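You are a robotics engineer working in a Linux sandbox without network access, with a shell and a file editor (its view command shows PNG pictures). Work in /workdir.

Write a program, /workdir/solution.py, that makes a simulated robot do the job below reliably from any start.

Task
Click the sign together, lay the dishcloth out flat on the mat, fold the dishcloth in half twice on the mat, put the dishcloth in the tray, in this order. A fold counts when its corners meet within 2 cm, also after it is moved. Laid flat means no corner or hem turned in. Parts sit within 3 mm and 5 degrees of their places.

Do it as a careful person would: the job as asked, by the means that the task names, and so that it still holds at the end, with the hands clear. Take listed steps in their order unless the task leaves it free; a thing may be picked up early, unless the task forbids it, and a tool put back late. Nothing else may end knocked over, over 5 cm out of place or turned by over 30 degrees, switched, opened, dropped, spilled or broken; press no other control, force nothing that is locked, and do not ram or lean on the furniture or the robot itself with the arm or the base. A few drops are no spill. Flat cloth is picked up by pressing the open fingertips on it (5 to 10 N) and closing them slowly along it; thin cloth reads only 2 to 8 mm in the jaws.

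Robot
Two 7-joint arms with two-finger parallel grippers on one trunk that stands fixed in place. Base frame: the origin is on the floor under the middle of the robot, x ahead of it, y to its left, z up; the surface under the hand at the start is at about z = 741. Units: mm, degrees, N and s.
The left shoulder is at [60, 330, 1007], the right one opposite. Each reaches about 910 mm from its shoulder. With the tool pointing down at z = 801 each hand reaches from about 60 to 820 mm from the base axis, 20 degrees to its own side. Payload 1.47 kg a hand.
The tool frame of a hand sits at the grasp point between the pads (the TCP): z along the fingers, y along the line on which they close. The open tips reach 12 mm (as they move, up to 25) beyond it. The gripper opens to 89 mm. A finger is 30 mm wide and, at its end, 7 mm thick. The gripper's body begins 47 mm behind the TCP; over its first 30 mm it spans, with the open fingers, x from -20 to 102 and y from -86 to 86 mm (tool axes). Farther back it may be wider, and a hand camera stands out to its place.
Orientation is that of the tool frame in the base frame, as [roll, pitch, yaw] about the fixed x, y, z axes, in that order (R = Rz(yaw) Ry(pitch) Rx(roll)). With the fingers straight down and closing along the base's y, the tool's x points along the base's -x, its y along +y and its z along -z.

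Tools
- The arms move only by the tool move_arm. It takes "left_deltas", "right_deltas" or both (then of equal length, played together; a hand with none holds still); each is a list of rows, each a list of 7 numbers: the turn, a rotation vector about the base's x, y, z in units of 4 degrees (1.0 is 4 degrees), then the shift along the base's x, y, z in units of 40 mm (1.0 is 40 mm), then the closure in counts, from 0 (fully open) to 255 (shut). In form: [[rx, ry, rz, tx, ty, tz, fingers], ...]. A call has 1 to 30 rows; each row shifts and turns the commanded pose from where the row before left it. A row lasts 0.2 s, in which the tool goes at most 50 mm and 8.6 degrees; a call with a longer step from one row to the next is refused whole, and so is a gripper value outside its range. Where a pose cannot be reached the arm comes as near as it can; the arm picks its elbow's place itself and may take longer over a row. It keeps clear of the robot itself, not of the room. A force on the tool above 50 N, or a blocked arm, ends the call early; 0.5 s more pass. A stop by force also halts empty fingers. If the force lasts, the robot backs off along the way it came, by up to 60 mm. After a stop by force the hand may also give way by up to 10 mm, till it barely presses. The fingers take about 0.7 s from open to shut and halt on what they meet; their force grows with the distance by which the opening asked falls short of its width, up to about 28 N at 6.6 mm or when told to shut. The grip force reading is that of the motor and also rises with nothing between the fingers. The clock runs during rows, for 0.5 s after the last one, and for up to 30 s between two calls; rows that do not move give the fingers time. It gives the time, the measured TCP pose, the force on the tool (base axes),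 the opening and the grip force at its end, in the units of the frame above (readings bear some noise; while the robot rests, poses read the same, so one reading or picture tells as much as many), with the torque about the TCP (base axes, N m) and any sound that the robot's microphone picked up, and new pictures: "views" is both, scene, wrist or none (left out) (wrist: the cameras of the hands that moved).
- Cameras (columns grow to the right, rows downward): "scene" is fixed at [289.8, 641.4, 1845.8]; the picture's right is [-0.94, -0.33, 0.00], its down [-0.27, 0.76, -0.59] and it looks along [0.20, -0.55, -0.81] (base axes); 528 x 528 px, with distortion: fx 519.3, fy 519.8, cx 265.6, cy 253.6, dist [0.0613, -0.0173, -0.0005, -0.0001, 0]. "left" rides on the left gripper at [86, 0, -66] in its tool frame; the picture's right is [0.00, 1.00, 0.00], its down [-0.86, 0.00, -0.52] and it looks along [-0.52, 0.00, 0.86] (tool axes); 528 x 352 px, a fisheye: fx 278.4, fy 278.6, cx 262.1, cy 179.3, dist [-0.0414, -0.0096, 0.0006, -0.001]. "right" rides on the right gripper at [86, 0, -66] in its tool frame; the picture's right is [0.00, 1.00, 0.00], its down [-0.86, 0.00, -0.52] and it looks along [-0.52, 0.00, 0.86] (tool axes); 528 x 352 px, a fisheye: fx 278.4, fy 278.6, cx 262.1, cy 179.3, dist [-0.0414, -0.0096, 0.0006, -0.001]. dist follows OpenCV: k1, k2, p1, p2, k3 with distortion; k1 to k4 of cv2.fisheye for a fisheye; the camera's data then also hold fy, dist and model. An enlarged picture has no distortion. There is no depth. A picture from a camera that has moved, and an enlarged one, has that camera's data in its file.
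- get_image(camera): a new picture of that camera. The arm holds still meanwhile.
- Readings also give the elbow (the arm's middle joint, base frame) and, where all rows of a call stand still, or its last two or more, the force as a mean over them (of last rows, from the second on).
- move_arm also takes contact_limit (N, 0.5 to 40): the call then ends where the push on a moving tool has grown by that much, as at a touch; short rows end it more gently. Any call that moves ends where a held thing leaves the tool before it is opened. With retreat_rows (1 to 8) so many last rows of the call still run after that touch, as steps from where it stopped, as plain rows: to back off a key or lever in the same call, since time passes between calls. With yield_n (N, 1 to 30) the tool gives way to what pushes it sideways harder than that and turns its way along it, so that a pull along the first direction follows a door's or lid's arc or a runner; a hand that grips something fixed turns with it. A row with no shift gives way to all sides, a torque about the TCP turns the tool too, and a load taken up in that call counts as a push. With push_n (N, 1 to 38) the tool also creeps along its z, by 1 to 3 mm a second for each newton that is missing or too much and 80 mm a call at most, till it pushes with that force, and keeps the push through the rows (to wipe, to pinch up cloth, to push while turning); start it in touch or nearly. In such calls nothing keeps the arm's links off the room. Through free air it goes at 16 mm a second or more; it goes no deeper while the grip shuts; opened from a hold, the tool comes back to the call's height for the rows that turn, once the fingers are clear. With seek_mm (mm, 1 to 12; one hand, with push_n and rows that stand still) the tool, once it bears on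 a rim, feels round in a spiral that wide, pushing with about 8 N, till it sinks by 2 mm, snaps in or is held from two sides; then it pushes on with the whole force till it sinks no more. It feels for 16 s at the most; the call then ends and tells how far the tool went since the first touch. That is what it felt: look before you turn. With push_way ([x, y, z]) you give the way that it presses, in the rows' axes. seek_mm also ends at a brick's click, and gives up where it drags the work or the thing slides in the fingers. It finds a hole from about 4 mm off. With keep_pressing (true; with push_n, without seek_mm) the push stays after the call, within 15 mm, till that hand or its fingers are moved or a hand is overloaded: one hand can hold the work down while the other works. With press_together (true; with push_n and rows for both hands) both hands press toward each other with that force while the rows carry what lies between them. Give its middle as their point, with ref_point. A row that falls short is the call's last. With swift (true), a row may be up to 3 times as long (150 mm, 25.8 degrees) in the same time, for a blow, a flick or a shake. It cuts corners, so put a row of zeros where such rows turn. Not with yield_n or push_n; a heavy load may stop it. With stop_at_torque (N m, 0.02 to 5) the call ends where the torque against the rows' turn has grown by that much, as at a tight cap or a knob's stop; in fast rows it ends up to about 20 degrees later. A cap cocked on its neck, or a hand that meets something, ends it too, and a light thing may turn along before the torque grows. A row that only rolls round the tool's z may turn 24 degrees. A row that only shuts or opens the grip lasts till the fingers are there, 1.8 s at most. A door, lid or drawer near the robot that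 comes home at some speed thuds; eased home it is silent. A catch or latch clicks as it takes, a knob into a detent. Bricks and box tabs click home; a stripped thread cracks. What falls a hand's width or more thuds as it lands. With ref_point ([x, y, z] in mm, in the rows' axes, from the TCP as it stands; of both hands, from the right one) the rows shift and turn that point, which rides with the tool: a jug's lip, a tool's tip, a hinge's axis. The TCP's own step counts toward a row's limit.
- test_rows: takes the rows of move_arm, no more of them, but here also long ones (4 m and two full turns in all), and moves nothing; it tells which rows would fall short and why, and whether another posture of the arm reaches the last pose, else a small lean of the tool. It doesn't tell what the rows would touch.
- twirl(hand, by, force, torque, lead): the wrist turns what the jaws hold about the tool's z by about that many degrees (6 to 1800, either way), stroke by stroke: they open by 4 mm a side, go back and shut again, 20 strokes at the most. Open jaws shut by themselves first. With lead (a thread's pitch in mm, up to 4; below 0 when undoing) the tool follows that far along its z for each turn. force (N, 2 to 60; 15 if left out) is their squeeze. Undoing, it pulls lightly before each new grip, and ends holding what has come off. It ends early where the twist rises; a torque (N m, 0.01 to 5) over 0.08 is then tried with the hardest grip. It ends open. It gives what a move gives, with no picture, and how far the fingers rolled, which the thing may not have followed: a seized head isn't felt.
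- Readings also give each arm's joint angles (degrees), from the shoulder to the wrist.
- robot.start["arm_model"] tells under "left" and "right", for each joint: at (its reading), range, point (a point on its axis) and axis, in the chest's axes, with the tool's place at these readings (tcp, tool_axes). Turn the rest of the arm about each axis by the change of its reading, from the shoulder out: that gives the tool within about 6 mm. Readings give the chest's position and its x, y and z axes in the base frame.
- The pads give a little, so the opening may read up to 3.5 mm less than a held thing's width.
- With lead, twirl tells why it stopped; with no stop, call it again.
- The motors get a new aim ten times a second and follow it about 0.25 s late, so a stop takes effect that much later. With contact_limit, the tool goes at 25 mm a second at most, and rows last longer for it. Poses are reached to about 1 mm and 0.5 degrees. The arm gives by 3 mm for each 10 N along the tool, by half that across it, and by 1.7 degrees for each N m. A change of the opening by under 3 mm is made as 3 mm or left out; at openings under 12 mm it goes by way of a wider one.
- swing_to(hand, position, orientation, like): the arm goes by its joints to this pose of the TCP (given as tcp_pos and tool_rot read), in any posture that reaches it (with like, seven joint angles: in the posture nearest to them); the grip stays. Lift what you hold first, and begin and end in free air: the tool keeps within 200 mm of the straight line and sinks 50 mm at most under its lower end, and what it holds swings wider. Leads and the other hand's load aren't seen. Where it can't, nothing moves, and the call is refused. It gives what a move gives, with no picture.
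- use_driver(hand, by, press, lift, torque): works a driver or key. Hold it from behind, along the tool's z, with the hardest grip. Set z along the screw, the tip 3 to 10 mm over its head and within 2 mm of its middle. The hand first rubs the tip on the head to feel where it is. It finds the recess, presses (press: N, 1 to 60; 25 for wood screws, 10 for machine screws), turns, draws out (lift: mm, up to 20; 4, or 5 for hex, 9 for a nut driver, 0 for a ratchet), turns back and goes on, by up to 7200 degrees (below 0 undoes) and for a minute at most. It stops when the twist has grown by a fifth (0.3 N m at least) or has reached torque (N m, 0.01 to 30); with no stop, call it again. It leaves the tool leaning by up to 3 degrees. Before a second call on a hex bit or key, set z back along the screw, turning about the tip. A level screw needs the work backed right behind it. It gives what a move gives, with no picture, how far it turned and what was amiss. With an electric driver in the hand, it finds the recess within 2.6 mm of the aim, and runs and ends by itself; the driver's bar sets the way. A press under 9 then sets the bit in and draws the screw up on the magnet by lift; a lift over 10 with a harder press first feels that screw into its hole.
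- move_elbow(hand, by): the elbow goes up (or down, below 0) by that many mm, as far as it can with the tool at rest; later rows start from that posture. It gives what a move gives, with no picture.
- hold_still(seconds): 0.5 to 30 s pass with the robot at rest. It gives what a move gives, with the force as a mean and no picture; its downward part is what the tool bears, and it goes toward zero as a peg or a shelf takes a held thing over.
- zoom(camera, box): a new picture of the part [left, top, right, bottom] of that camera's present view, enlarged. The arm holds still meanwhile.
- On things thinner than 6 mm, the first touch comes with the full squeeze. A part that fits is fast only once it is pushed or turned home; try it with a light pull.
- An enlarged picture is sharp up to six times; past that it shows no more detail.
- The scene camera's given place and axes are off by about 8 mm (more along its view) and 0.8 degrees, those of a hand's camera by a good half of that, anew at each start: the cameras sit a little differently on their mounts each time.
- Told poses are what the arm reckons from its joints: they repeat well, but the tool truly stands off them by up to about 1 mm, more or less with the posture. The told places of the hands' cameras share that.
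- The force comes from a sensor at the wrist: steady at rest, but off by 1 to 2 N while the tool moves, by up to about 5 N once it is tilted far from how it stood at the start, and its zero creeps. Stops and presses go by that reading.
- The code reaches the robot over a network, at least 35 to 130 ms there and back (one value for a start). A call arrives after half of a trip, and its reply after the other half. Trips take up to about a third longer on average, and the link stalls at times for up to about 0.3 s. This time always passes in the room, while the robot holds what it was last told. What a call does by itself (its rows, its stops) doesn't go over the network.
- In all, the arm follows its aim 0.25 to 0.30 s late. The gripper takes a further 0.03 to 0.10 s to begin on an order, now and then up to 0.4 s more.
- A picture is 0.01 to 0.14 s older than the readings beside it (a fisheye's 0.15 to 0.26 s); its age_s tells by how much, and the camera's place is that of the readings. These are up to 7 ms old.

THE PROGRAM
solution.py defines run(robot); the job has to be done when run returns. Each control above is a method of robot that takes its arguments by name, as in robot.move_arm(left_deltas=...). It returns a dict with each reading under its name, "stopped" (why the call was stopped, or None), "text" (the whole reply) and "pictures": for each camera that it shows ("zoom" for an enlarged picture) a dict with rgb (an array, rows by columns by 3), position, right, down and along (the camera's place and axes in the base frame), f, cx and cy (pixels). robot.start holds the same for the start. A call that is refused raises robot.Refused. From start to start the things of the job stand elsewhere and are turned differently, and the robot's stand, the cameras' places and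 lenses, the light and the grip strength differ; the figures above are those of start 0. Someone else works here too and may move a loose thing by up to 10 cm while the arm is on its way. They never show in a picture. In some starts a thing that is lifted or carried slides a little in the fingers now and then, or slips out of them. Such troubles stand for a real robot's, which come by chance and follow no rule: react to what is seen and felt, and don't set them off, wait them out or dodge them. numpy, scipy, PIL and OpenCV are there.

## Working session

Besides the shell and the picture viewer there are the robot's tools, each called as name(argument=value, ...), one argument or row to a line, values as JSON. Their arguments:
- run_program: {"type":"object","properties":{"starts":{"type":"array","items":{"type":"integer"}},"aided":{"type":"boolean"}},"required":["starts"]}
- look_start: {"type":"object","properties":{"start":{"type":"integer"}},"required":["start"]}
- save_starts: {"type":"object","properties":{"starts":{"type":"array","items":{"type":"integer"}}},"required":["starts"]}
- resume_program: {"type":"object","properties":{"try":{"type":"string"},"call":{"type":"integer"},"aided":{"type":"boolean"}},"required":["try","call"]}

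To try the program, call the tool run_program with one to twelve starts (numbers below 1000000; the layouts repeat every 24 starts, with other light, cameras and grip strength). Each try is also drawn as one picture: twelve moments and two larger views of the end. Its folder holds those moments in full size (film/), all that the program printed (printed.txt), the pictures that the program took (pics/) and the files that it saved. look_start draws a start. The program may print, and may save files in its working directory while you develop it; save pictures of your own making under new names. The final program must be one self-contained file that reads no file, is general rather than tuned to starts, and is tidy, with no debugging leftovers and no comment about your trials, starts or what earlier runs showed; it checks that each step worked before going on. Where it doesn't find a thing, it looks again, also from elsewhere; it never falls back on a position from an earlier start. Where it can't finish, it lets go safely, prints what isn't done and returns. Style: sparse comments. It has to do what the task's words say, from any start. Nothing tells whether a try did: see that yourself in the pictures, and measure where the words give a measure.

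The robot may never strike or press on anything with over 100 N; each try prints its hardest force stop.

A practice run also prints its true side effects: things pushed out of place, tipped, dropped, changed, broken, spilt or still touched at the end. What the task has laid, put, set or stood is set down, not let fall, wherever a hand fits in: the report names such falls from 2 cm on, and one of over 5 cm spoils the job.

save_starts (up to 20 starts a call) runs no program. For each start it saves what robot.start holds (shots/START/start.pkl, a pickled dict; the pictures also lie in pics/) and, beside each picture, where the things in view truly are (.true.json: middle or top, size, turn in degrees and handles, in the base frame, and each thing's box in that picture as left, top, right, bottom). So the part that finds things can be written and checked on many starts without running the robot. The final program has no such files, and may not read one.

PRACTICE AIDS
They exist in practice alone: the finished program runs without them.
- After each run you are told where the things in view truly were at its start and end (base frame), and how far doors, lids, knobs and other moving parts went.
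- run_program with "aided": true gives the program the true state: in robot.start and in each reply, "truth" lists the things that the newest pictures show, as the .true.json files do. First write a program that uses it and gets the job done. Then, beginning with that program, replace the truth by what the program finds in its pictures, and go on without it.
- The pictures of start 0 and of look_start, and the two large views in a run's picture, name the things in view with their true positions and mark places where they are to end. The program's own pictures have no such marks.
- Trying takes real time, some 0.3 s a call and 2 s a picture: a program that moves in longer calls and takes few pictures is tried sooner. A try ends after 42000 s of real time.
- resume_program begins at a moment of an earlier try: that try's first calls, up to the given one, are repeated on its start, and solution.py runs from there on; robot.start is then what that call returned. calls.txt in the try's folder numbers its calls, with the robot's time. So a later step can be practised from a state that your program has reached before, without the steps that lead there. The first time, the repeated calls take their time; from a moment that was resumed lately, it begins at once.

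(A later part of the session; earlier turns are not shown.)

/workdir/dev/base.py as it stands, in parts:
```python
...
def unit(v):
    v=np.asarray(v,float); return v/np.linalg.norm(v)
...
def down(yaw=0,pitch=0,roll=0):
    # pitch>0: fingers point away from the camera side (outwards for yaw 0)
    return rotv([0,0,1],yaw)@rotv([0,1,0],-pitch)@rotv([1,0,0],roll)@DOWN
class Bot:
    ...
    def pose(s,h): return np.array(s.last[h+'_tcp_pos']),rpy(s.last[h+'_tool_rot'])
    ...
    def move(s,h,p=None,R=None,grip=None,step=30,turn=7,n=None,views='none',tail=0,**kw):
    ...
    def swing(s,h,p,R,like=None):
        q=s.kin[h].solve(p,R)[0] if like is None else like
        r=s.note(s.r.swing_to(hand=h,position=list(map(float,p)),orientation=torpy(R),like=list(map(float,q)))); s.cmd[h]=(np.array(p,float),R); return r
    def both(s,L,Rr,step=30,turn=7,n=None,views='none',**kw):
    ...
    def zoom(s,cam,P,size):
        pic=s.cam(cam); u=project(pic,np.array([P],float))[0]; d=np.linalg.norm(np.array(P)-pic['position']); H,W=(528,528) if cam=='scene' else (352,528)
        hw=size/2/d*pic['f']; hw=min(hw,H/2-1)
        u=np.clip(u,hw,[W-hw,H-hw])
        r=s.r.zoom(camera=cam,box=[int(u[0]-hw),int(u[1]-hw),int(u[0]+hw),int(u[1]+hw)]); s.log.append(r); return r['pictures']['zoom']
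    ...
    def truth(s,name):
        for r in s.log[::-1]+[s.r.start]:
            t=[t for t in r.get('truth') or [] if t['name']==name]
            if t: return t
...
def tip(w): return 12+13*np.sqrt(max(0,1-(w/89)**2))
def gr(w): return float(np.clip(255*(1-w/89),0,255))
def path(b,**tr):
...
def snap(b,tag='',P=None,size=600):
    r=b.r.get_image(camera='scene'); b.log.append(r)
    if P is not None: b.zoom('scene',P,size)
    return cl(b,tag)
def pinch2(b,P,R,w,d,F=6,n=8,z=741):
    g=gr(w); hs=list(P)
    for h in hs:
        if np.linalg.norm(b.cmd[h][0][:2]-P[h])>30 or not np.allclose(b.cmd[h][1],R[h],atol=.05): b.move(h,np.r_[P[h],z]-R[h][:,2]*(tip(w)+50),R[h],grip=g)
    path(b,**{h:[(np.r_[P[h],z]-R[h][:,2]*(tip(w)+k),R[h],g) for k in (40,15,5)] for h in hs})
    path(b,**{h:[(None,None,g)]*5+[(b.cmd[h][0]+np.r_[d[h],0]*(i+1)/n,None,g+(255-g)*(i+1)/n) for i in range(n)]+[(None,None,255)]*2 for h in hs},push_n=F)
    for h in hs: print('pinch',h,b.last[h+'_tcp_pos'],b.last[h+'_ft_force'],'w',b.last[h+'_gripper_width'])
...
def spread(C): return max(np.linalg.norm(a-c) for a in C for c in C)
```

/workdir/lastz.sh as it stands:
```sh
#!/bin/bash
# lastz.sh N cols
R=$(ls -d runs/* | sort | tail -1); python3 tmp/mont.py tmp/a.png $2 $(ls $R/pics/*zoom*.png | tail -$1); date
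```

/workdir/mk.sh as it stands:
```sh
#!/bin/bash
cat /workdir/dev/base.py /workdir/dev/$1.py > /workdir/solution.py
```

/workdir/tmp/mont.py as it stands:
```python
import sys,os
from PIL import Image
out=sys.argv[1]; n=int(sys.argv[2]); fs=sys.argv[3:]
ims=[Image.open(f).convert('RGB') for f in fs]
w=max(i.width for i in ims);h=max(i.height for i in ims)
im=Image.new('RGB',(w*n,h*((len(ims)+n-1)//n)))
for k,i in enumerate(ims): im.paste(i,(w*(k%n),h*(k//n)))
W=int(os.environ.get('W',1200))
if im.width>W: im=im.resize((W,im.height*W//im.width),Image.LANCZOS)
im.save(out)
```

resume_program(
  try="007_start12",
  call=15,
  aided=true,
)

```text
start 12: the program ran to its end; ended at 111 s after 38 calls; force stops 0; side effects: none; picture: runs/016_start12/film.png
truly, at the start (base frame, mm): card frame middle [670.0, -179.0, 768.0], turned 164.0 degrees; offer card middle [667.0, 197.0, 778.0], turned -78.0 degrees; header clip middle [578.0, 326.0, 755.0], turned 92.0 degrees; sign post middle [657.0, -271.0, 749.0], turned -3.0 degrees; sign post middle [686.0, -101.0, 749.0], turned -130.0 degrees; dishcloth middle [389.0, 295.0, 738.0], its own corners [[229.0, 465.0, 707.0], [228.0, 188.0, 672.0], [565.0, 133.0, 742.0], [595.0, 389.0, 745.0]], 91% lying open; mat top [440.0, -50.0, 741.0], turned -90.0 degrees; show tray top [509.0, -455.0, 744.0], turned -94.0 degrees; card block middle [665.0, 196.0, 750.0], turned -78.0 degrees; sign foot middle [665.0, 50.0, 752.0], turned -90.0 degrees; tray middle [509.0, -455.0, 771.0], turned -94.0 degrees
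truly, at the end (base frame, mm): card frame middle [670.0, -179.0, 768.0], turned 164.0 degrees; offer card middle [667.0, 197.0, 778.0], turned -78.0 degrees; header clip middle [578.0, 326.0, 755.0], turned 92.0 degrees; sign post middle [657.0, -271.0, 749.0], turned -3.0 degrees; sign post middle [686.0, -101.0, 749.0], turned -130.0 degrees; dishcloth middle [425.0, -59.0, 750.0], its own corners [[298.0, -54.0, 743.0], [428.0, -22.0, 742.0], [370.0, 47.0, 742.0], [363.0, 40.0, 745.0]], 32% lying open; mat top [440.0, -50.0, 741.0], turned -90.0 degrees; show tray top [509.0, -455.0, 744.0], turned -94.0 degrees; tray middle [509.0, -455.0, 771.0], turned -94.0 degrees
start t 35.1 cloth [[292, -247, 742], [573, -251, 742], [584, 148, 742], [306, 155, 742]] 1.0 744.0 w 88.7 88.4 {}
 t 38.2 right [321.1, -45.7, 850.1] [-179.8, 0.2, -179.9] F [0.0, -0.2, 0.1] T [0.04, 0.0, -0.01] w 88.4 0.0 q [47.2, -5.1, 0.4, 143.9, -0.3, 41.2, -132.3] stop None
 t 44.1 left [556.4, -50.8, 849.9] [180.0, -0.1, -180.0] F [0.1, 0.0, 0.2] T [0.01, 0.02, 0.0] w 88.7 0.0 q [36.4, 36.8, 1.4, 84.7, -0.9, 58.5, -142.0] stop None
pinch right [321.7, -45.1, 767.2] [0.3, -0.1, 5.9] w 2.4
pinch left [557.9, -52.1, 767.3] [-0.6, -0.2, 6.0] w 2.4
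f1 hang t 55.0 cloth [[299, 113, 744], [579, 107, 744], [582, 108, 743], [303, 113, 750]] 0.07 944.0 w 2.4 2.4 {}
f1 end t 60.1 cloth [[296, 60, 743], [577, 55, 742], [580, 56, 743], [300, 58, 745]] 0.5 759.0 w 2.4 2.4 {}
f1 done t 63.7 cloth [[296, 61, 744], [577, 54, 742], [580, 56, 743], [300, 60, 745]] 0.53 759.0 w 49.6 50.3 {}
[-4.  1. -1.] [-3. -2. -1.]
f1 t 68.6 cloth [[296, 61, 744], [577, 54, 742], [580, 56, 743], [300, 60, 745]] 0.53 759.0 w 88.7 88.7 {}
 t 75.1 right [434.8, -114.2, 849.8] [-179.8, 0.1, -90.0] F [-0.1, 0.0, -0.1] T [0.0, -0.01, 0.0] w 88.7 0.1 q [31.1, 2.9, -1.1, 134.7, 0.0, 42.2, 119.9] stop None
 t 81.7 left [438.7, 35.3, 849.9] [-180.0, -0.1, 90.0] F [-0.1, 0.1, 0.2] T [-0.02, -0.01, 0.01] w 88.7 0.1 q [35.3, 11.0, 2.7, 124.1, -0.8, 45.0, 128.5] stop None
pinch left [440.4, 34.0, 768.3] [0.2, -0.3, 5.9] w 2.4
pinch right [436.0, -113.6, 767.9] [0.1, 1.1, 5.7] w 5.4
f2 hang t 97.3 cloth [[299, -12, 743], [424, -23, 742], [341, 51, 751], [317, 46, 747]] 0.15 889.0 w 2.4 3.7 {}
f2 end t 103.1 cloth [[299, -54, 743], [428, -22, 742], [369, 46, 742], [361, 37, 745]] 0.28 777.0 w 2.4 3.7 {}
f2 done t 106.2 cloth [[298, -54, 743], [428, -22, 742], [370, 47, 742], [363, 40, 745]] 0.32 775.0 w 50.0 49.6 {}
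[[-66.75 -56.75   0.  ]
 [ 63.25 -24.75  -1.  ]
 [  5.25  44.25  -1.  ]
 [ -1.75  37.25   2.  ]] 133.88427838995884
done t 111.0 cloth [[298, -54, 743], [428, -22, 742], [370, 47, 742], [363, 40, 745]] 0.32 775.0 w 88.7 88.7 {}
```

```bash
cd /workdir; W=1500 ./lastz.sh 10 5;  tail -1 $(ls -d runs/* | tail -1)/calls.txt
```

```text
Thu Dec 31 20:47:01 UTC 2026
53 111.1 s zoom
```

View /workdir/tmp/a.png

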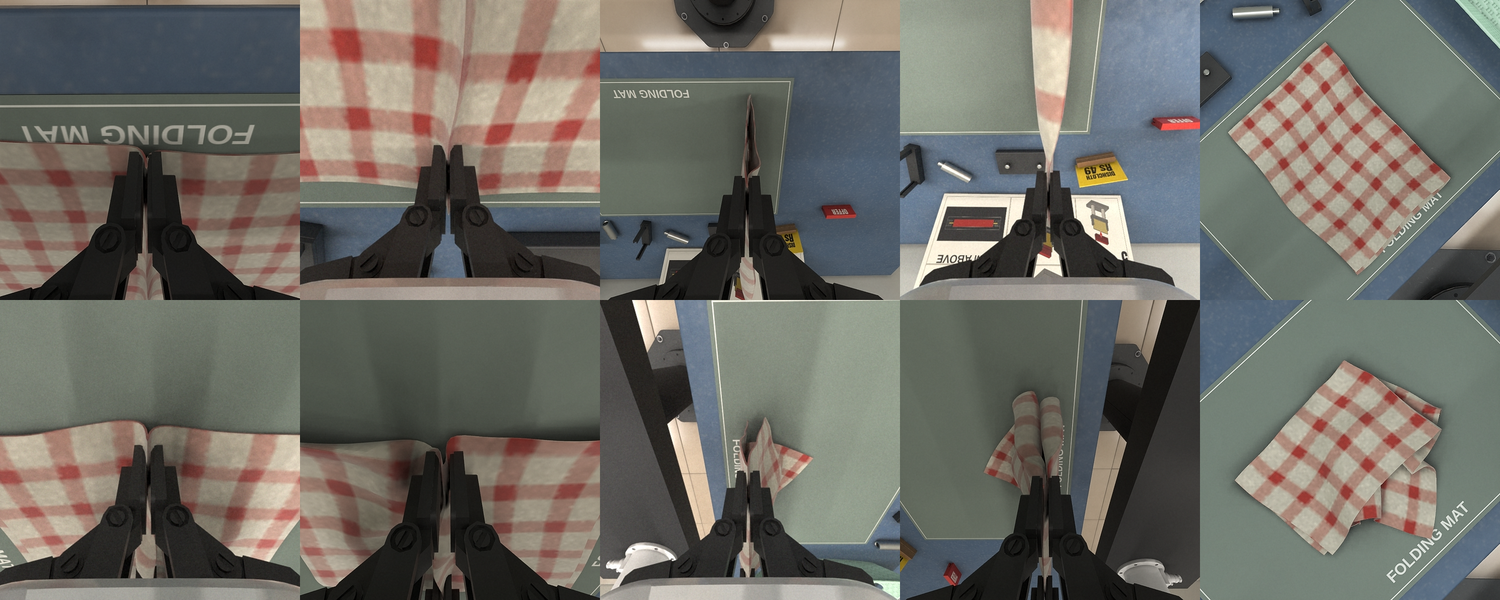

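```bash
cd /workdir; grep -n "" runs/016_start12/calls.txt | sed -n '30,36p'; cat > dev/e13.py <<'E'
def run(robot):
    b=Bot(robot)
    C=snap(b,'start'); M=np.array(b.truth('mat')[0]['top'])
    h='left'; w=80; g=gr(w)
    b.swing(h,[438,20,850],down(-90))
    for F,d,n in [(2,15,5),(6,-15,5),(6,15,15),(12,-15,5),(20,15,5)]:
        p=b.cmd[h][0].copy(); p[2]=743+tip(w)+5
        b.move(h,p,grip=g,tail=1)
        path(b,**{h:[(None,None,g)]*6},push_n=F); p=b.cmd[h][0]
        path(b,**{h:[(p+[0,d*(i+1)/n,0],None,g) for i in range(n)]},push_n=F); print(F,d,n,b.last[h+'_ft_force'],b.last[h+'_tcp_pos'])
        b.move(h,b.cmd[h][0]+[0,0,15])
        C=snap(b); print('   ',C[0]-C[3],C[1]-C[2])
E
./mk.sh e13
```

```text
30:30 60.1 s get_image
31:31 63.7 s move_arm
32:32 63.8 s get_image
33:33 68.6 s move_arm
34:34 68.7 s get_image
35:35 68.8 s get_image
36:36 68.8 s zoom
```

resume_program(
  try="016_start12",
  call=34,
  aided=true,
)

```text
start 12: the program ran to its end; ended at 105 s after 27 calls; force stops 0; side effects: show towel is still touched; picture: runs/017_start12/film.png
truly, at the start (base frame, mm): card frame middle [670.0, -179.0, 768.0], turned 164.0 degrees; offer card middle [667.0, 197.0, 778.0], turned -78.0 degrees; header clip middle [578.0, 326.0, 755.0], turned 92.0 degrees; sign post middle [657.0, -271.0, 749.0], turned -3.0 degrees; sign post middle [686.0, -101.0, 749.0], turned -130.0 degrees; dishcloth middle [389.0, 295.0, 738.0], its own corners [[229.0, 465.0, 707.0], [228.0, 188.0, 672.0], [565.0, 133.0, 742.0], [595.0, 389.0, 745.0]], 91% lying open; mat top [440.0, -50.0, 741.0], turned -90.0 degrees; show tray top [509.0, -455.0, 744.0], turned -94.0 degrees; card block middle [665.0, 196.0, 750.0], turned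 -78.0 degrees; sign foot middle [665.0, 50.0, 752.0], turned -90.0 degrees; tray middle [509.0, -455.0, 771.0], turned -94.0 degrees
truly, at the end (base frame, mm): card frame middle [670.0, -179.0, 768.0], turned 164.0 degrees; offer card middle [667.0, 197.0, 778.0], turned -78.0 degrees; header clip middle [578.0, 326.0, 755.0], turned 92.0 degrees; sign post middle [657.0, -271.0, 749.0], turned -3.0 degrees; sign post middle [686.0, -101.0, 749.0], turned -130.0 degrees; dishcloth middle [445.0, -23.0, 745.0], its own corners [[324.0, 81.0, 743.0], [559.0, 77.0, 742.0], [563.0, 79.0, 743.0], [329.0, 79.0, 745.0]], 48% lying open; mat top [440.0, -50.0, 741.0], turned -90.0 degrees; show tray top [509.0, -455.0, 744.0], turned -94.0 degrees; sign foot middle [665.0, 50.0, 752.0], turned -90.0 degrees; card block middle [665.0, 196.0, 750.0], turned -78.0 degrees; tray middle [509.0, -455.0, 771.0], turned -94.0 degrees; leaflet middle [857.0, 59.0, 873.0], turned -91.0 degrees
start t 68.7 cloth [[296, 61, 744], [577, 54, 742], [580, 56, 743], [300, 60, 745]] 0.53 759.0 w 88.7 88.7 {}
2 15 5 [0.3, -1.2, 2.5] [438.5, 34.0, 759.2]
 t 81.0 cloth [[296, 68, 744], [577, 61, 742], [581, 63, 743], [300, 67, 745]] 0.53 758.0 w 79.6 88.7 {}
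    [-4.  1. -1.] [-4. -2. -1.]
6 -15 5 [0.5, 2.0, 5.7] [439.6, 20.1, 758.9]
 t 86.3 cloth [[299, 57, 743], [578, 50, 742], [582, 52, 743], [303, 56, 745]] 0.52 759.0 w 79.6 88.7 {}
    [-4.  1. -2.] [-4. -2. -1.]
6 15 15 [-0.2, -2.1, 5.8] [439.3, 32.3, 758.8]
 t 93.7 cloth [[298, 68, 743], [579, 62, 742], [583, 63, 743], [302, 66, 745]] 0.52 758.0 w 79.6 88.7 {}
    [-4.  2. -2.] [-4. -1. -1.]
12 -15 5 [0.1, 2.6, 9.7] [440.7, 19.5, 757.0]
 t 99.0 cloth [[304, 58, 743], [578, 54, 742], [581, 56, 743], [308, 57, 745]] 0.52 759.0 w 78.9 88.7 {}
    [-4.  1. -2.] [-3. -2. -1.]
20 15 5 [-0.1, -1.6, 7.2] [440.4, 32.6, 740.6]
 t 104.9 cloth [[324, 81, 743], [559, 77, 742], [563, 79, 743], [329, 79, 745]] 0.48 768.0 w 81.6 88.7 {}
    [-5.  2. -2.] [-4. -2. -1.]
```

```bash
cd /workdir; ls runs/016_start12/pics/*zoom*.png | tail -5;  W=1056 python3 tmp/mont.py tmp/a.png 2 $(ls runs/016_start12/pics/*zoom*.png | tail -5 | head -1) $(ls runs/014_start12/pics/*zoom*.png | tail -11 | head -1)
```

```text
runs/016_start12/pics/054_zoom.png
runs/016_start12/pics/055_zoom.png
runs/016_start12/pics/059_zoom.png
runs/016_start12/pics/060_zoom.png
runs/016_start12/pics/068_zoom.png
```

View /workdir/tmp/a.png

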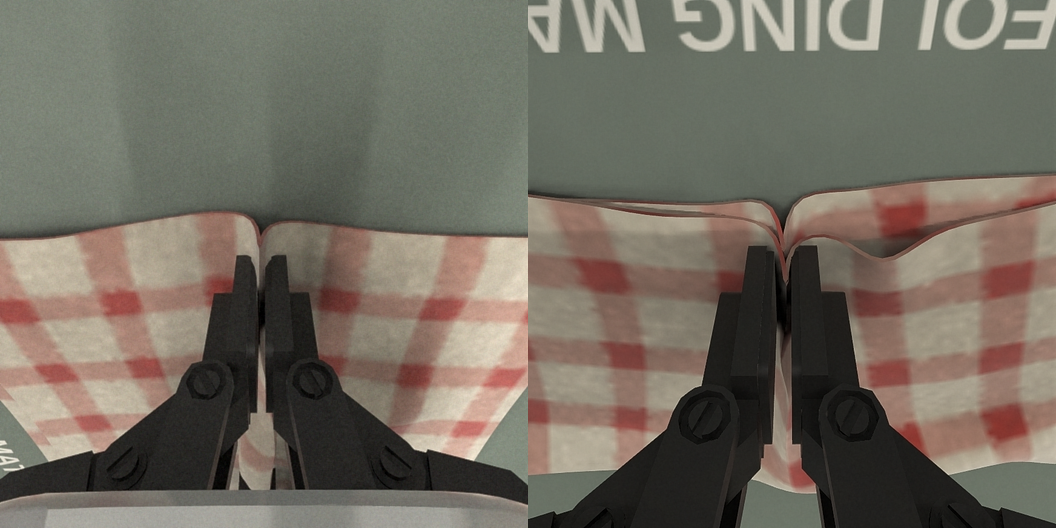

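```bash
cd /workdir; cat >> dev/base.py <<'E'
def foldmid(b,P,R,u,half,end,w=50,z=741,F=6,tag='',rel=4,n=8,pics=True,slope=3.5,speed=16):
    pinch2(b,P,R,w,{h:u*0 for h in P},z=z,F=F,n=n)
    if pics:
        for h in P: b.zoom(h,b.pose(h)[0]-[0,0,20],130)
    S={h:b.cmd[h][0] for h in P}
    def go(pts,**kw): path(b,**{h:[(S[h]+np.r_[u*x,z],None,255) for x,z in pts] for h in P},**kw)
    H=half+10; H1=half; H2=half-40; run=H2*0.9; lead=40*slope; x0=end-w/2-run-lead-20
    go([(0,H*t) for t in np.arange(1,13)/12]+[(x0*(1-np.cos(np.pi*t))/2,H) for t in np.arange(1,13)/12]+[(x0,H)]*3)
    snap(b,tag+' hang')
    K=np.array([(x0,H),(x0+20,H1),(x0+20+lead,H2),(x0+20+lead+run,rel)]); s=np.r_[0,np.cumsum(np.linalg.norm(np.diff(K,axis=0),axis=1))]
    ss=np.linspace(0,s[-1],min(30,int(s[-1]/speed))+1)[1:]
    go(list(zip(np.interp(ss,s,K[:,0]),np.interp(ss,s,K[:,1]))))
    snap(b,tag+' end')
    path(b,**{h:[(b.cmd[h][0]+np.r_[u*x/2,0],None,gr(x)) for x in (10,20,30,40,50,50)]+[(b.cmd[h][0]+np.r_[u*25,z],None,None) for z in (10,25,50,80,110)] for h in P})
    return snap(b,tag+' done')
E
cat > dev/e12.py <<'E'
def run(robot):
    b=Bot(robot)
    C=snap(b,'start'); M=np.array(b.truth('mat')[0]['top'])
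    NR,FR,FL,NL=C[:,:2]
    ex=unit(FR-NR+FL-NL); ey=unit(NL-NR+FL-FR)
    P={'right':(NR+NL)/2+ex*22,'left':(FR+FL)/2-ex*22}
    R={'right':down(0),'left':down(0)}
    for h in R: b.swing(h,[*P[h],850],R[h])
    C=foldmid(b,P,R,-ey,200,100,tag='f1',pics=False); print(C[0]-C[3],C[1]-C[2])
    b.both(([400,300,950],None,0),([300,-300,950],None,0))
    b.swing('left',[440,170,810],down(-90,20)); b.zoom('left',[440,50,741],320); b.zoom('left',[440,50,741],120)
    N=(C[0]+C[3])[:2]/2; F=(C[1]+C[2])[:2]/2; ex=unit(F-N); ey=np.array([-ex[1],ex[0]])
    P={'left':(N+F)/2-ey*24,'right':(N+F)/2-ey*172}
    R={'right':down(90),'left':down(-90)}
    for h in R: b.swing(h,[*P[h],850],R[h])
    C=foldmid(b,P,R,ex,141,110,z=743,tag='f2',rel=7); print(C-C.mean(0),spread(C))
    b.move('left',[480,170,830],down(-90,20)); b.zoom('left',[480,50,741],200)
    b.both(([300,550,1000],None,0),([300,-500,1000],None,0))
    snap(b,'done',M,350)
E
./mk.sh e12
```

```text
(no output)
```

resume_program(
  try="007_start12",
  call=15,
  aided=true,
)

```text
start 12: the program ran to its end; ended at 112 s after 35 calls; force stops 0; side effects: none; picture: runs/018_start12/film.png
truly, at the start (base frame, mm): card frame middle [670.0, -179.0, 768.0], turned 164.0 degrees; offer card middle [667.0, 197.0, 778.0], turned -78.0 degrees; header clip middle [578.0, 326.0, 755.0], turned 92.0 degrees; sign post middle [657.0, -271.0, 749.0], turned -3.0 degrees; sign post middle [686.0, -101.0, 749.0], turned -130.0 degrees; dishcloth middle [389.0, 295.0, 738.0], its own corners [[229.0, 465.0, 707.0], [228.0, 188.0, 672.0], [565.0, 133.0, 742.0], [595.0, 389.0, 745.0]], 91% lying open; mat top [440.0, -50.0, 741.0], turned -90.0 degrees; show tray top [509.0, -455.0, 744.0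], turned -94.0 degrees; card block middle [665.0, 196.0, 750.0], turned -78.0 degrees; sign foot middle [665.0, 50.0, 752.0], turned -90.0 degrees; tray middle [509.0, -455.0, 771.0], turned -94.0 degrees
truly, at the end (base frame, mm): card frame middle [670.0, -179.0, 768.0], turned 164.0 degrees; offer card middle [667.0, 197.0, 778.0], turned -78.0 degrees; header clip middle [578.0, 326.0, 755.0], turned 92.0 degrees; sign post middle [657.0, -271.0, 749.0], turned -3.0 degrees; sign post middle [686.0, -101.0, 749.0], turned -130.0 degrees; dishcloth middle [450.0, -89.0, 748.0], its own corners [[306.0, -90.0, 745.0], [433.0, -148.0, 742.0], [410.0, 52.0, 742.0], [400.0, 34.0, 743.0]], 39% lying open; mat top [440.0, -50.0, 741.0], turned -90.0 degrees; show tray top [509.0, -455.0, 744.0], turned -94.0 degrees; tray middle [509.0, -455.0, 771.0], turned -94.0 degrees
start t 35.1 cloth [[292, -247, 742], [573, -251, 742], [584, 148, 742], [306, 155, 742]] 1.0 744.0 w 88.7 88.4 {}
pinch right [321.7, -45.1, 767.2] [0.3, -0.1, 5.9] w 2.4
pinch left [557.9, -52.1, 767.3] [-0.6, -0.2, 6.0] w 2.4
f1 hang t 56.4 cloth [[301, 187, 764], [582, 179, 764], [584, 181, 763], [304, 188, 771]] 0.07 964.0 w 2.4 2.4 {}
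f1 end t 61.7 cloth [[296, 60, 743], [577, 56, 742], [580, 57, 744], [299, 57, 745]] 0.5 760.0 w 2.4 2.4 {}
f1 done t 64.6 cloth [[297, 62, 743], [578, 53, 742], [581, 55, 744], [300, 59, 745]] 0.53 759.0 w 49.6 50.0 {}
[-3.  3. -2.] [-3. -2. -2.]
pinch left [439.9, 31.2, 768.6] [0.0, -0.5, 5.9] w 4.8
pinch right [436.3, -112.8, 768.1] [-0.1, 0.7, 5.8] w 2.7
f2 hang t 98.3 cloth [[289, -22, 743], [383, -132, 742], [286, 55, 770], [273, 33, 766]] 0.17 907.0 w 2.4 2.4 {}
f2 end t 102.6 cloth [[305, -91, 744], [433, -146, 742], [410, 53, 742], [400, 35, 743]] 0.37 796.0 w 2.7 2.4 {}
f2 done t 105.5 cloth [[306, -90, 745], [433, -148, 742], [410, 52, 742], [400, 34, 743]] 0.39 773.0 w 49.6 49.6 {}
[[ -81.25  -52.      2.  ]
 [  45.75 -110.     -1.  ]
 [  22.75   90.     -1.  ]
 [  12.75   72.      0.  ]] 201.3181561608391
done t 111.4 cloth [[306, -90, 745], [433, -148, 742], [410, 52, 742], [400, 34, 743]] 0.39 773.0 w 88.7 88.4 {}
```

```bash
cd /workdir; W=1200 ./lastz.sh 6 3;  tail -1 $(ls -d runs/* | tail -1)/calls.txt
```

```text
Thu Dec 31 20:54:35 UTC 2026
50 111.6 s zoom
```

View /workdir/tmp/a.png

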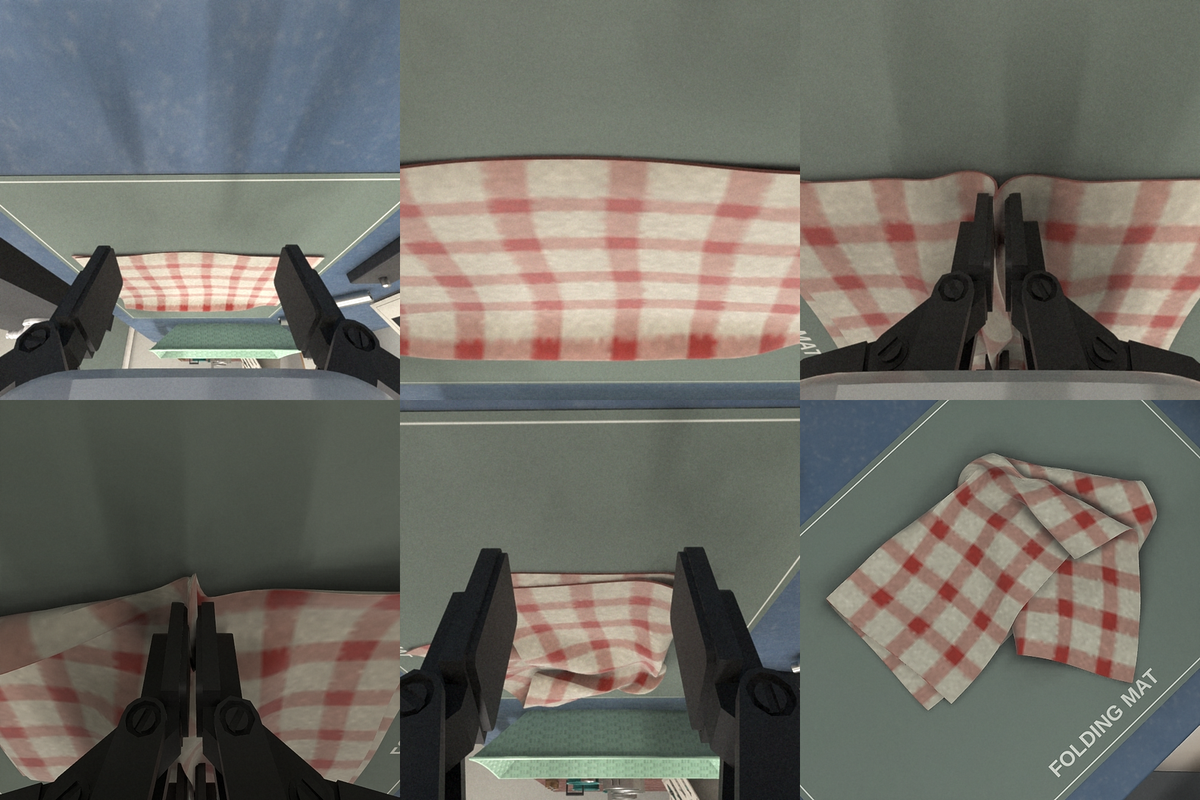

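```bash
cd /workdir; grep -n "" runs/018_start12/calls.txt | sed -n '27,33p'; cat >> dev/base.py <<'E'
def nextcfg():
    L=open('/workdir/dev/cfgs.txt').read().strip().split('\n'); open('/workdir/dev/cfgs.txt','w').write('\n'.join(L[1:])+'\n'); print('CFG',L[0]); return eval('dict(%s)'%L[0])
E
cat > dev/e14.py <<'E'
def run(robot):
    b=Bot(robot); c=nextcfg()
    C=snap(b,'start'); M=np.array(b.truth('mat')[0]['top'])
    N=(C[0]+C[3])[:2]/2; F=(C[1]+C[2])[:2]/2; ex=unit(F-N); ey=np.array([-ex[1],ex[0]])
    P={'left':(N+F)/2-ey*c.get('a',28),'right':(N+F)/2-ey*c.get('b',165)}
    R={'right':down(90),'left':down(-90)}
    for h in R: b.swing(h,[*P[h],850],R[h])
    C=foldmid(b,P,R,ex,141,110,z=743,tag='f2',rel=7,w=c['w'],F=c['F'],n=c['n']); print(C-C.mean(0),spread(C))
    b.move('left',[480,170,830],down(-90,20),grip=0); b.zoom('left',[480,50,741],200)
    b.both(([300,550,1000],None,0),([300,-500,1000],None,0))
    snap(b,'done',M,350)
E
./mk.sh e14; printf 'w=80,F=6,n=16\nw=66,F=9,n=20\n' > dev/cfgs.txt
```

```text
27:27 68.7 s move_arm
28:28 73.6 s swing_to
29:29 73.7 s get_image
30:30 73.8 s zoom
31:31 73.9 s zoom
32:32 80.1 s swing_to
33:33 82.0 s swing_to
```

resume_program(
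  try="018_start12",
  call=30,
  aided=true,
)

```text
start 12: the program ran to its end; ended at 116 s after 21 calls; force stops 0; side effects: none; picture: runs/019_start12/film.png
truly, at the start (base frame, mm): card frame middle [670.0, -179.0, 768.0], turned 164.0 degrees; offer card middle [667.0, 197.0, 778.0], turned -78.0 degrees; header clip middle [578.0, 326.0, 755.0], turned 92.0 degrees; sign post middle [657.0, -271.0, 749.0], turned -3.0 degrees; sign post middle [686.0, -101.0, 749.0], turned -130.0 degrees; dishcloth middle [389.0, 295.0, 738.0], its own corners [[229.0, 465.0, 707.0], [228.0, 188.0, 672.0], [565.0, 133.0, 742.0], [595.0, 389.0, 745.0]], 91% lying open; mat top [440.0, -50.0, 741.0], turned -90.0 degrees; show tray top [509.0, -455.0, 744.0], turned -94.0 degrees; card block middle [665.0, 196.0, 750.0], turned -78.0 degrees; sign foot middle [665.0, 50.0, 752.0], turned -90.0 degrees; tray middle [509.0, -455.0, 771.0], turned -94.0 degrees
truly, at the end (base frame, mm): card frame middle [670.0, -179.0, 768.0], turned 164.0 degrees; offer card middle [667.0, 197.0, 778.0], turned -78.0 degrees; header clip middle [578.0, 326.0, 755.0], turned 92.0 degrees; sign post middle [657.0, -271.0, 749.0], turned -3.0 degrees; sign post middle [686.0, -101.0, 749.0], turned -130.0 degrees; dishcloth middle [478.0, -49.0, 751.0], its own corners [[372.0, 18.0, 743.0], [407.0, 38.0, 742.0], [440.0, 49.0, 742.0], [403.0, 36.0, 744.0]], 27% lying open; mat top [440.0, -50.0, 741.0], turned -90.0 degrees; show tray top [509.0, -455.0, 744.0], turned -94.0 degrees; tray middle [509.0, -455.0, 771.0], turned -94.0 degrees
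CFG w=80,F=6,n=16
start t 73.8 cloth [[297, 62, 743], [578, 53, 742], [581, 55, 744], [300, 59, 745]] 0.53 759.0 w 88.4 88.7 {}
pinch left [439.7, 27.1, 768.4] [-1.4, -0.6, 7.1] w 4.4
pinch right [435.8, -106.2, 768.8] [-0.7, 1.9, 6.1] w 4.1
f2 hang t 102.4 cloth [[249, 32, 751], [264, 56, 784], [265, 60, 788], [245, 46, 790]] 0.11 925.0 w 4.4 3.7 {}
f2 end t 107.2 cloth [[371, 22, 743], [405, 43, 742], [437, 54, 742], [404, 40, 745]] 0.24 781.0 w 4.1 3.1 {}
f2 done t 110.1 cloth [[372, 18, 743], [407, 38, 742], [440, 49, 742], [403, 36, 744]] 0.27 788.0 w 50.0 50.3 {}
[[-33.5  -17.25   0.25]
 [  1.5    2.75  -0.75]
 [ 34.5   13.75  -0.75]
 [ -2.5    0.75   1.25]] 74.73954776421918
done t 115.9 cloth [[372, 18, 743], [407, 38, 742], [440, 49, 742], [403, 36, 744]] 0.27 788.0 w 88.7 88.7 {}
```

resume_program(
  try="018_start12",
  call=30,
  aided=true,
)

```text
start 12: the program ran to its end; ended at 114 s after 21 calls; force stops 0; side effects: none; picture: runs/020_start12/film.png
truly, at the start (base frame, mm): card frame middle [670.0, -179.0, 768.0], turned 164.0 degrees; offer card middle [667.0, 197.0, 778.0], turned -78.0 degrees; header clip middle [578.0, 326.0, 755.0], turned 92.0 degrees; sign post middle [657.0, -271.0, 749.0], turned -3.0 degrees; sign post middle [686.0, -101.0, 749.0], turned -130.0 degrees; dishcloth middle [389.0, 295.0, 738.0], its own corners [[229.0, 465.0, 707.0], [228.0, 188.0, 672.0], [565.0, 133.0, 742.0], [595.0, 389.0, 745.0]], 91% lying open; mat top [440.0, -50.0, 741.0], turned -90.0 degrees; show tray top [509.0, -455.0, 744.0], turned -94.0 degrees; card block middle [665.0, 196.0, 750.0], turned -78.0 degrees; sign foot middle [665.0, 50.0, 752.0], turned -90.0 degrees; tray middle [509.0, -455.0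, 771.0], turned -94.0 degrees
truly, at the end (base frame, mm): card frame middle [670.0, -179.0, 768.0], turned 164.0 degrees; offer card middle [667.0, 197.0, 778.0], turned -78.0 degrees; header clip middle [578.0, 326.0, 755.0], turned 92.0 degrees; sign post middle [657.0, -271.0, 749.0], turned -3.0 degrees; sign post middle [686.0, -101.0, 749.0], turned -130.0 degrees; dishcloth middle [458.0, -56.0, 745.0], its own corners [[340.0, -16.0, 744.0], [346.0, -22.0, 742.0], [414.0, 58.0, 742.0], [412.0, 58.0, 744.0]], 33% lying open; mat top [440.0, -50.0, 741.0], turned -90.0 degrees; show tray top [509.0, -455.0, 744.0], turned -94.0 degrees; tray middle [509.0, -455.0, 771.0], turned -94.0 degrees
CFG w=66,F=9,n=20
start t 73.8 cloth [[297, 62, 743], [578, 53, 742], [581, 55, 744], [300, 59, 745]] 0.53 759.0 w 88.4 88.7 {}
pinch left [440.8, 27.3, 768.7] [-0.6, -0.4, 9.5] w 13.9
pinch right [437.8, -106.0, 767.6] [1.1, 0.0, 8.9] w 4.1
f2 hang t 99.2 cloth [[307, -5, 742], [308, -15, 743], [278, 49, 765], [260, 60, 783]] 0.12 908.0 w 13.6 3.7 {}
f2 end t 103.5 cloth [[347, -14, 744], [355, -20, 742], [409, 55, 742], [407, 57, 744]] 0.29 768.0 w 13.6 4.1 {}
f2 done t 107.1 cloth [[340, -16, 744], [346, -22, 742], [414, 58, 742], [412, 58, 744]] 0.33 763.0 w 50.0 50.0 {}
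[[-38.  -35.5   1. ]
 [-32.  -41.5  -1. ]
 [ 36.   38.5  -1. ]
 [ 34.   38.5   1. ]] 104.9952379872535
done t 113.8 cloth [[340, -16, 744], [346, -22, 742], [414, 58, 742], [412, 58, 744]] 0.33 763.0 w 88.7 88.7 {}
```

```bash
cd /workdir; cat > lastz2.sh <<'E'
#!/bin/bash
# lastz2.sh runs N
F=""; for R in $(ls -d runs/* | sort | tail -$1); do F="$F $(ls $R/pics/*zoom*.png | tail -$2)"; done; python3 tmp/mont.py tmp/a.png $2 $F; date
E
chmod +x lastz2.sh; ./lastz2.sh 2 4
```

```text
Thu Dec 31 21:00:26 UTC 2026
```

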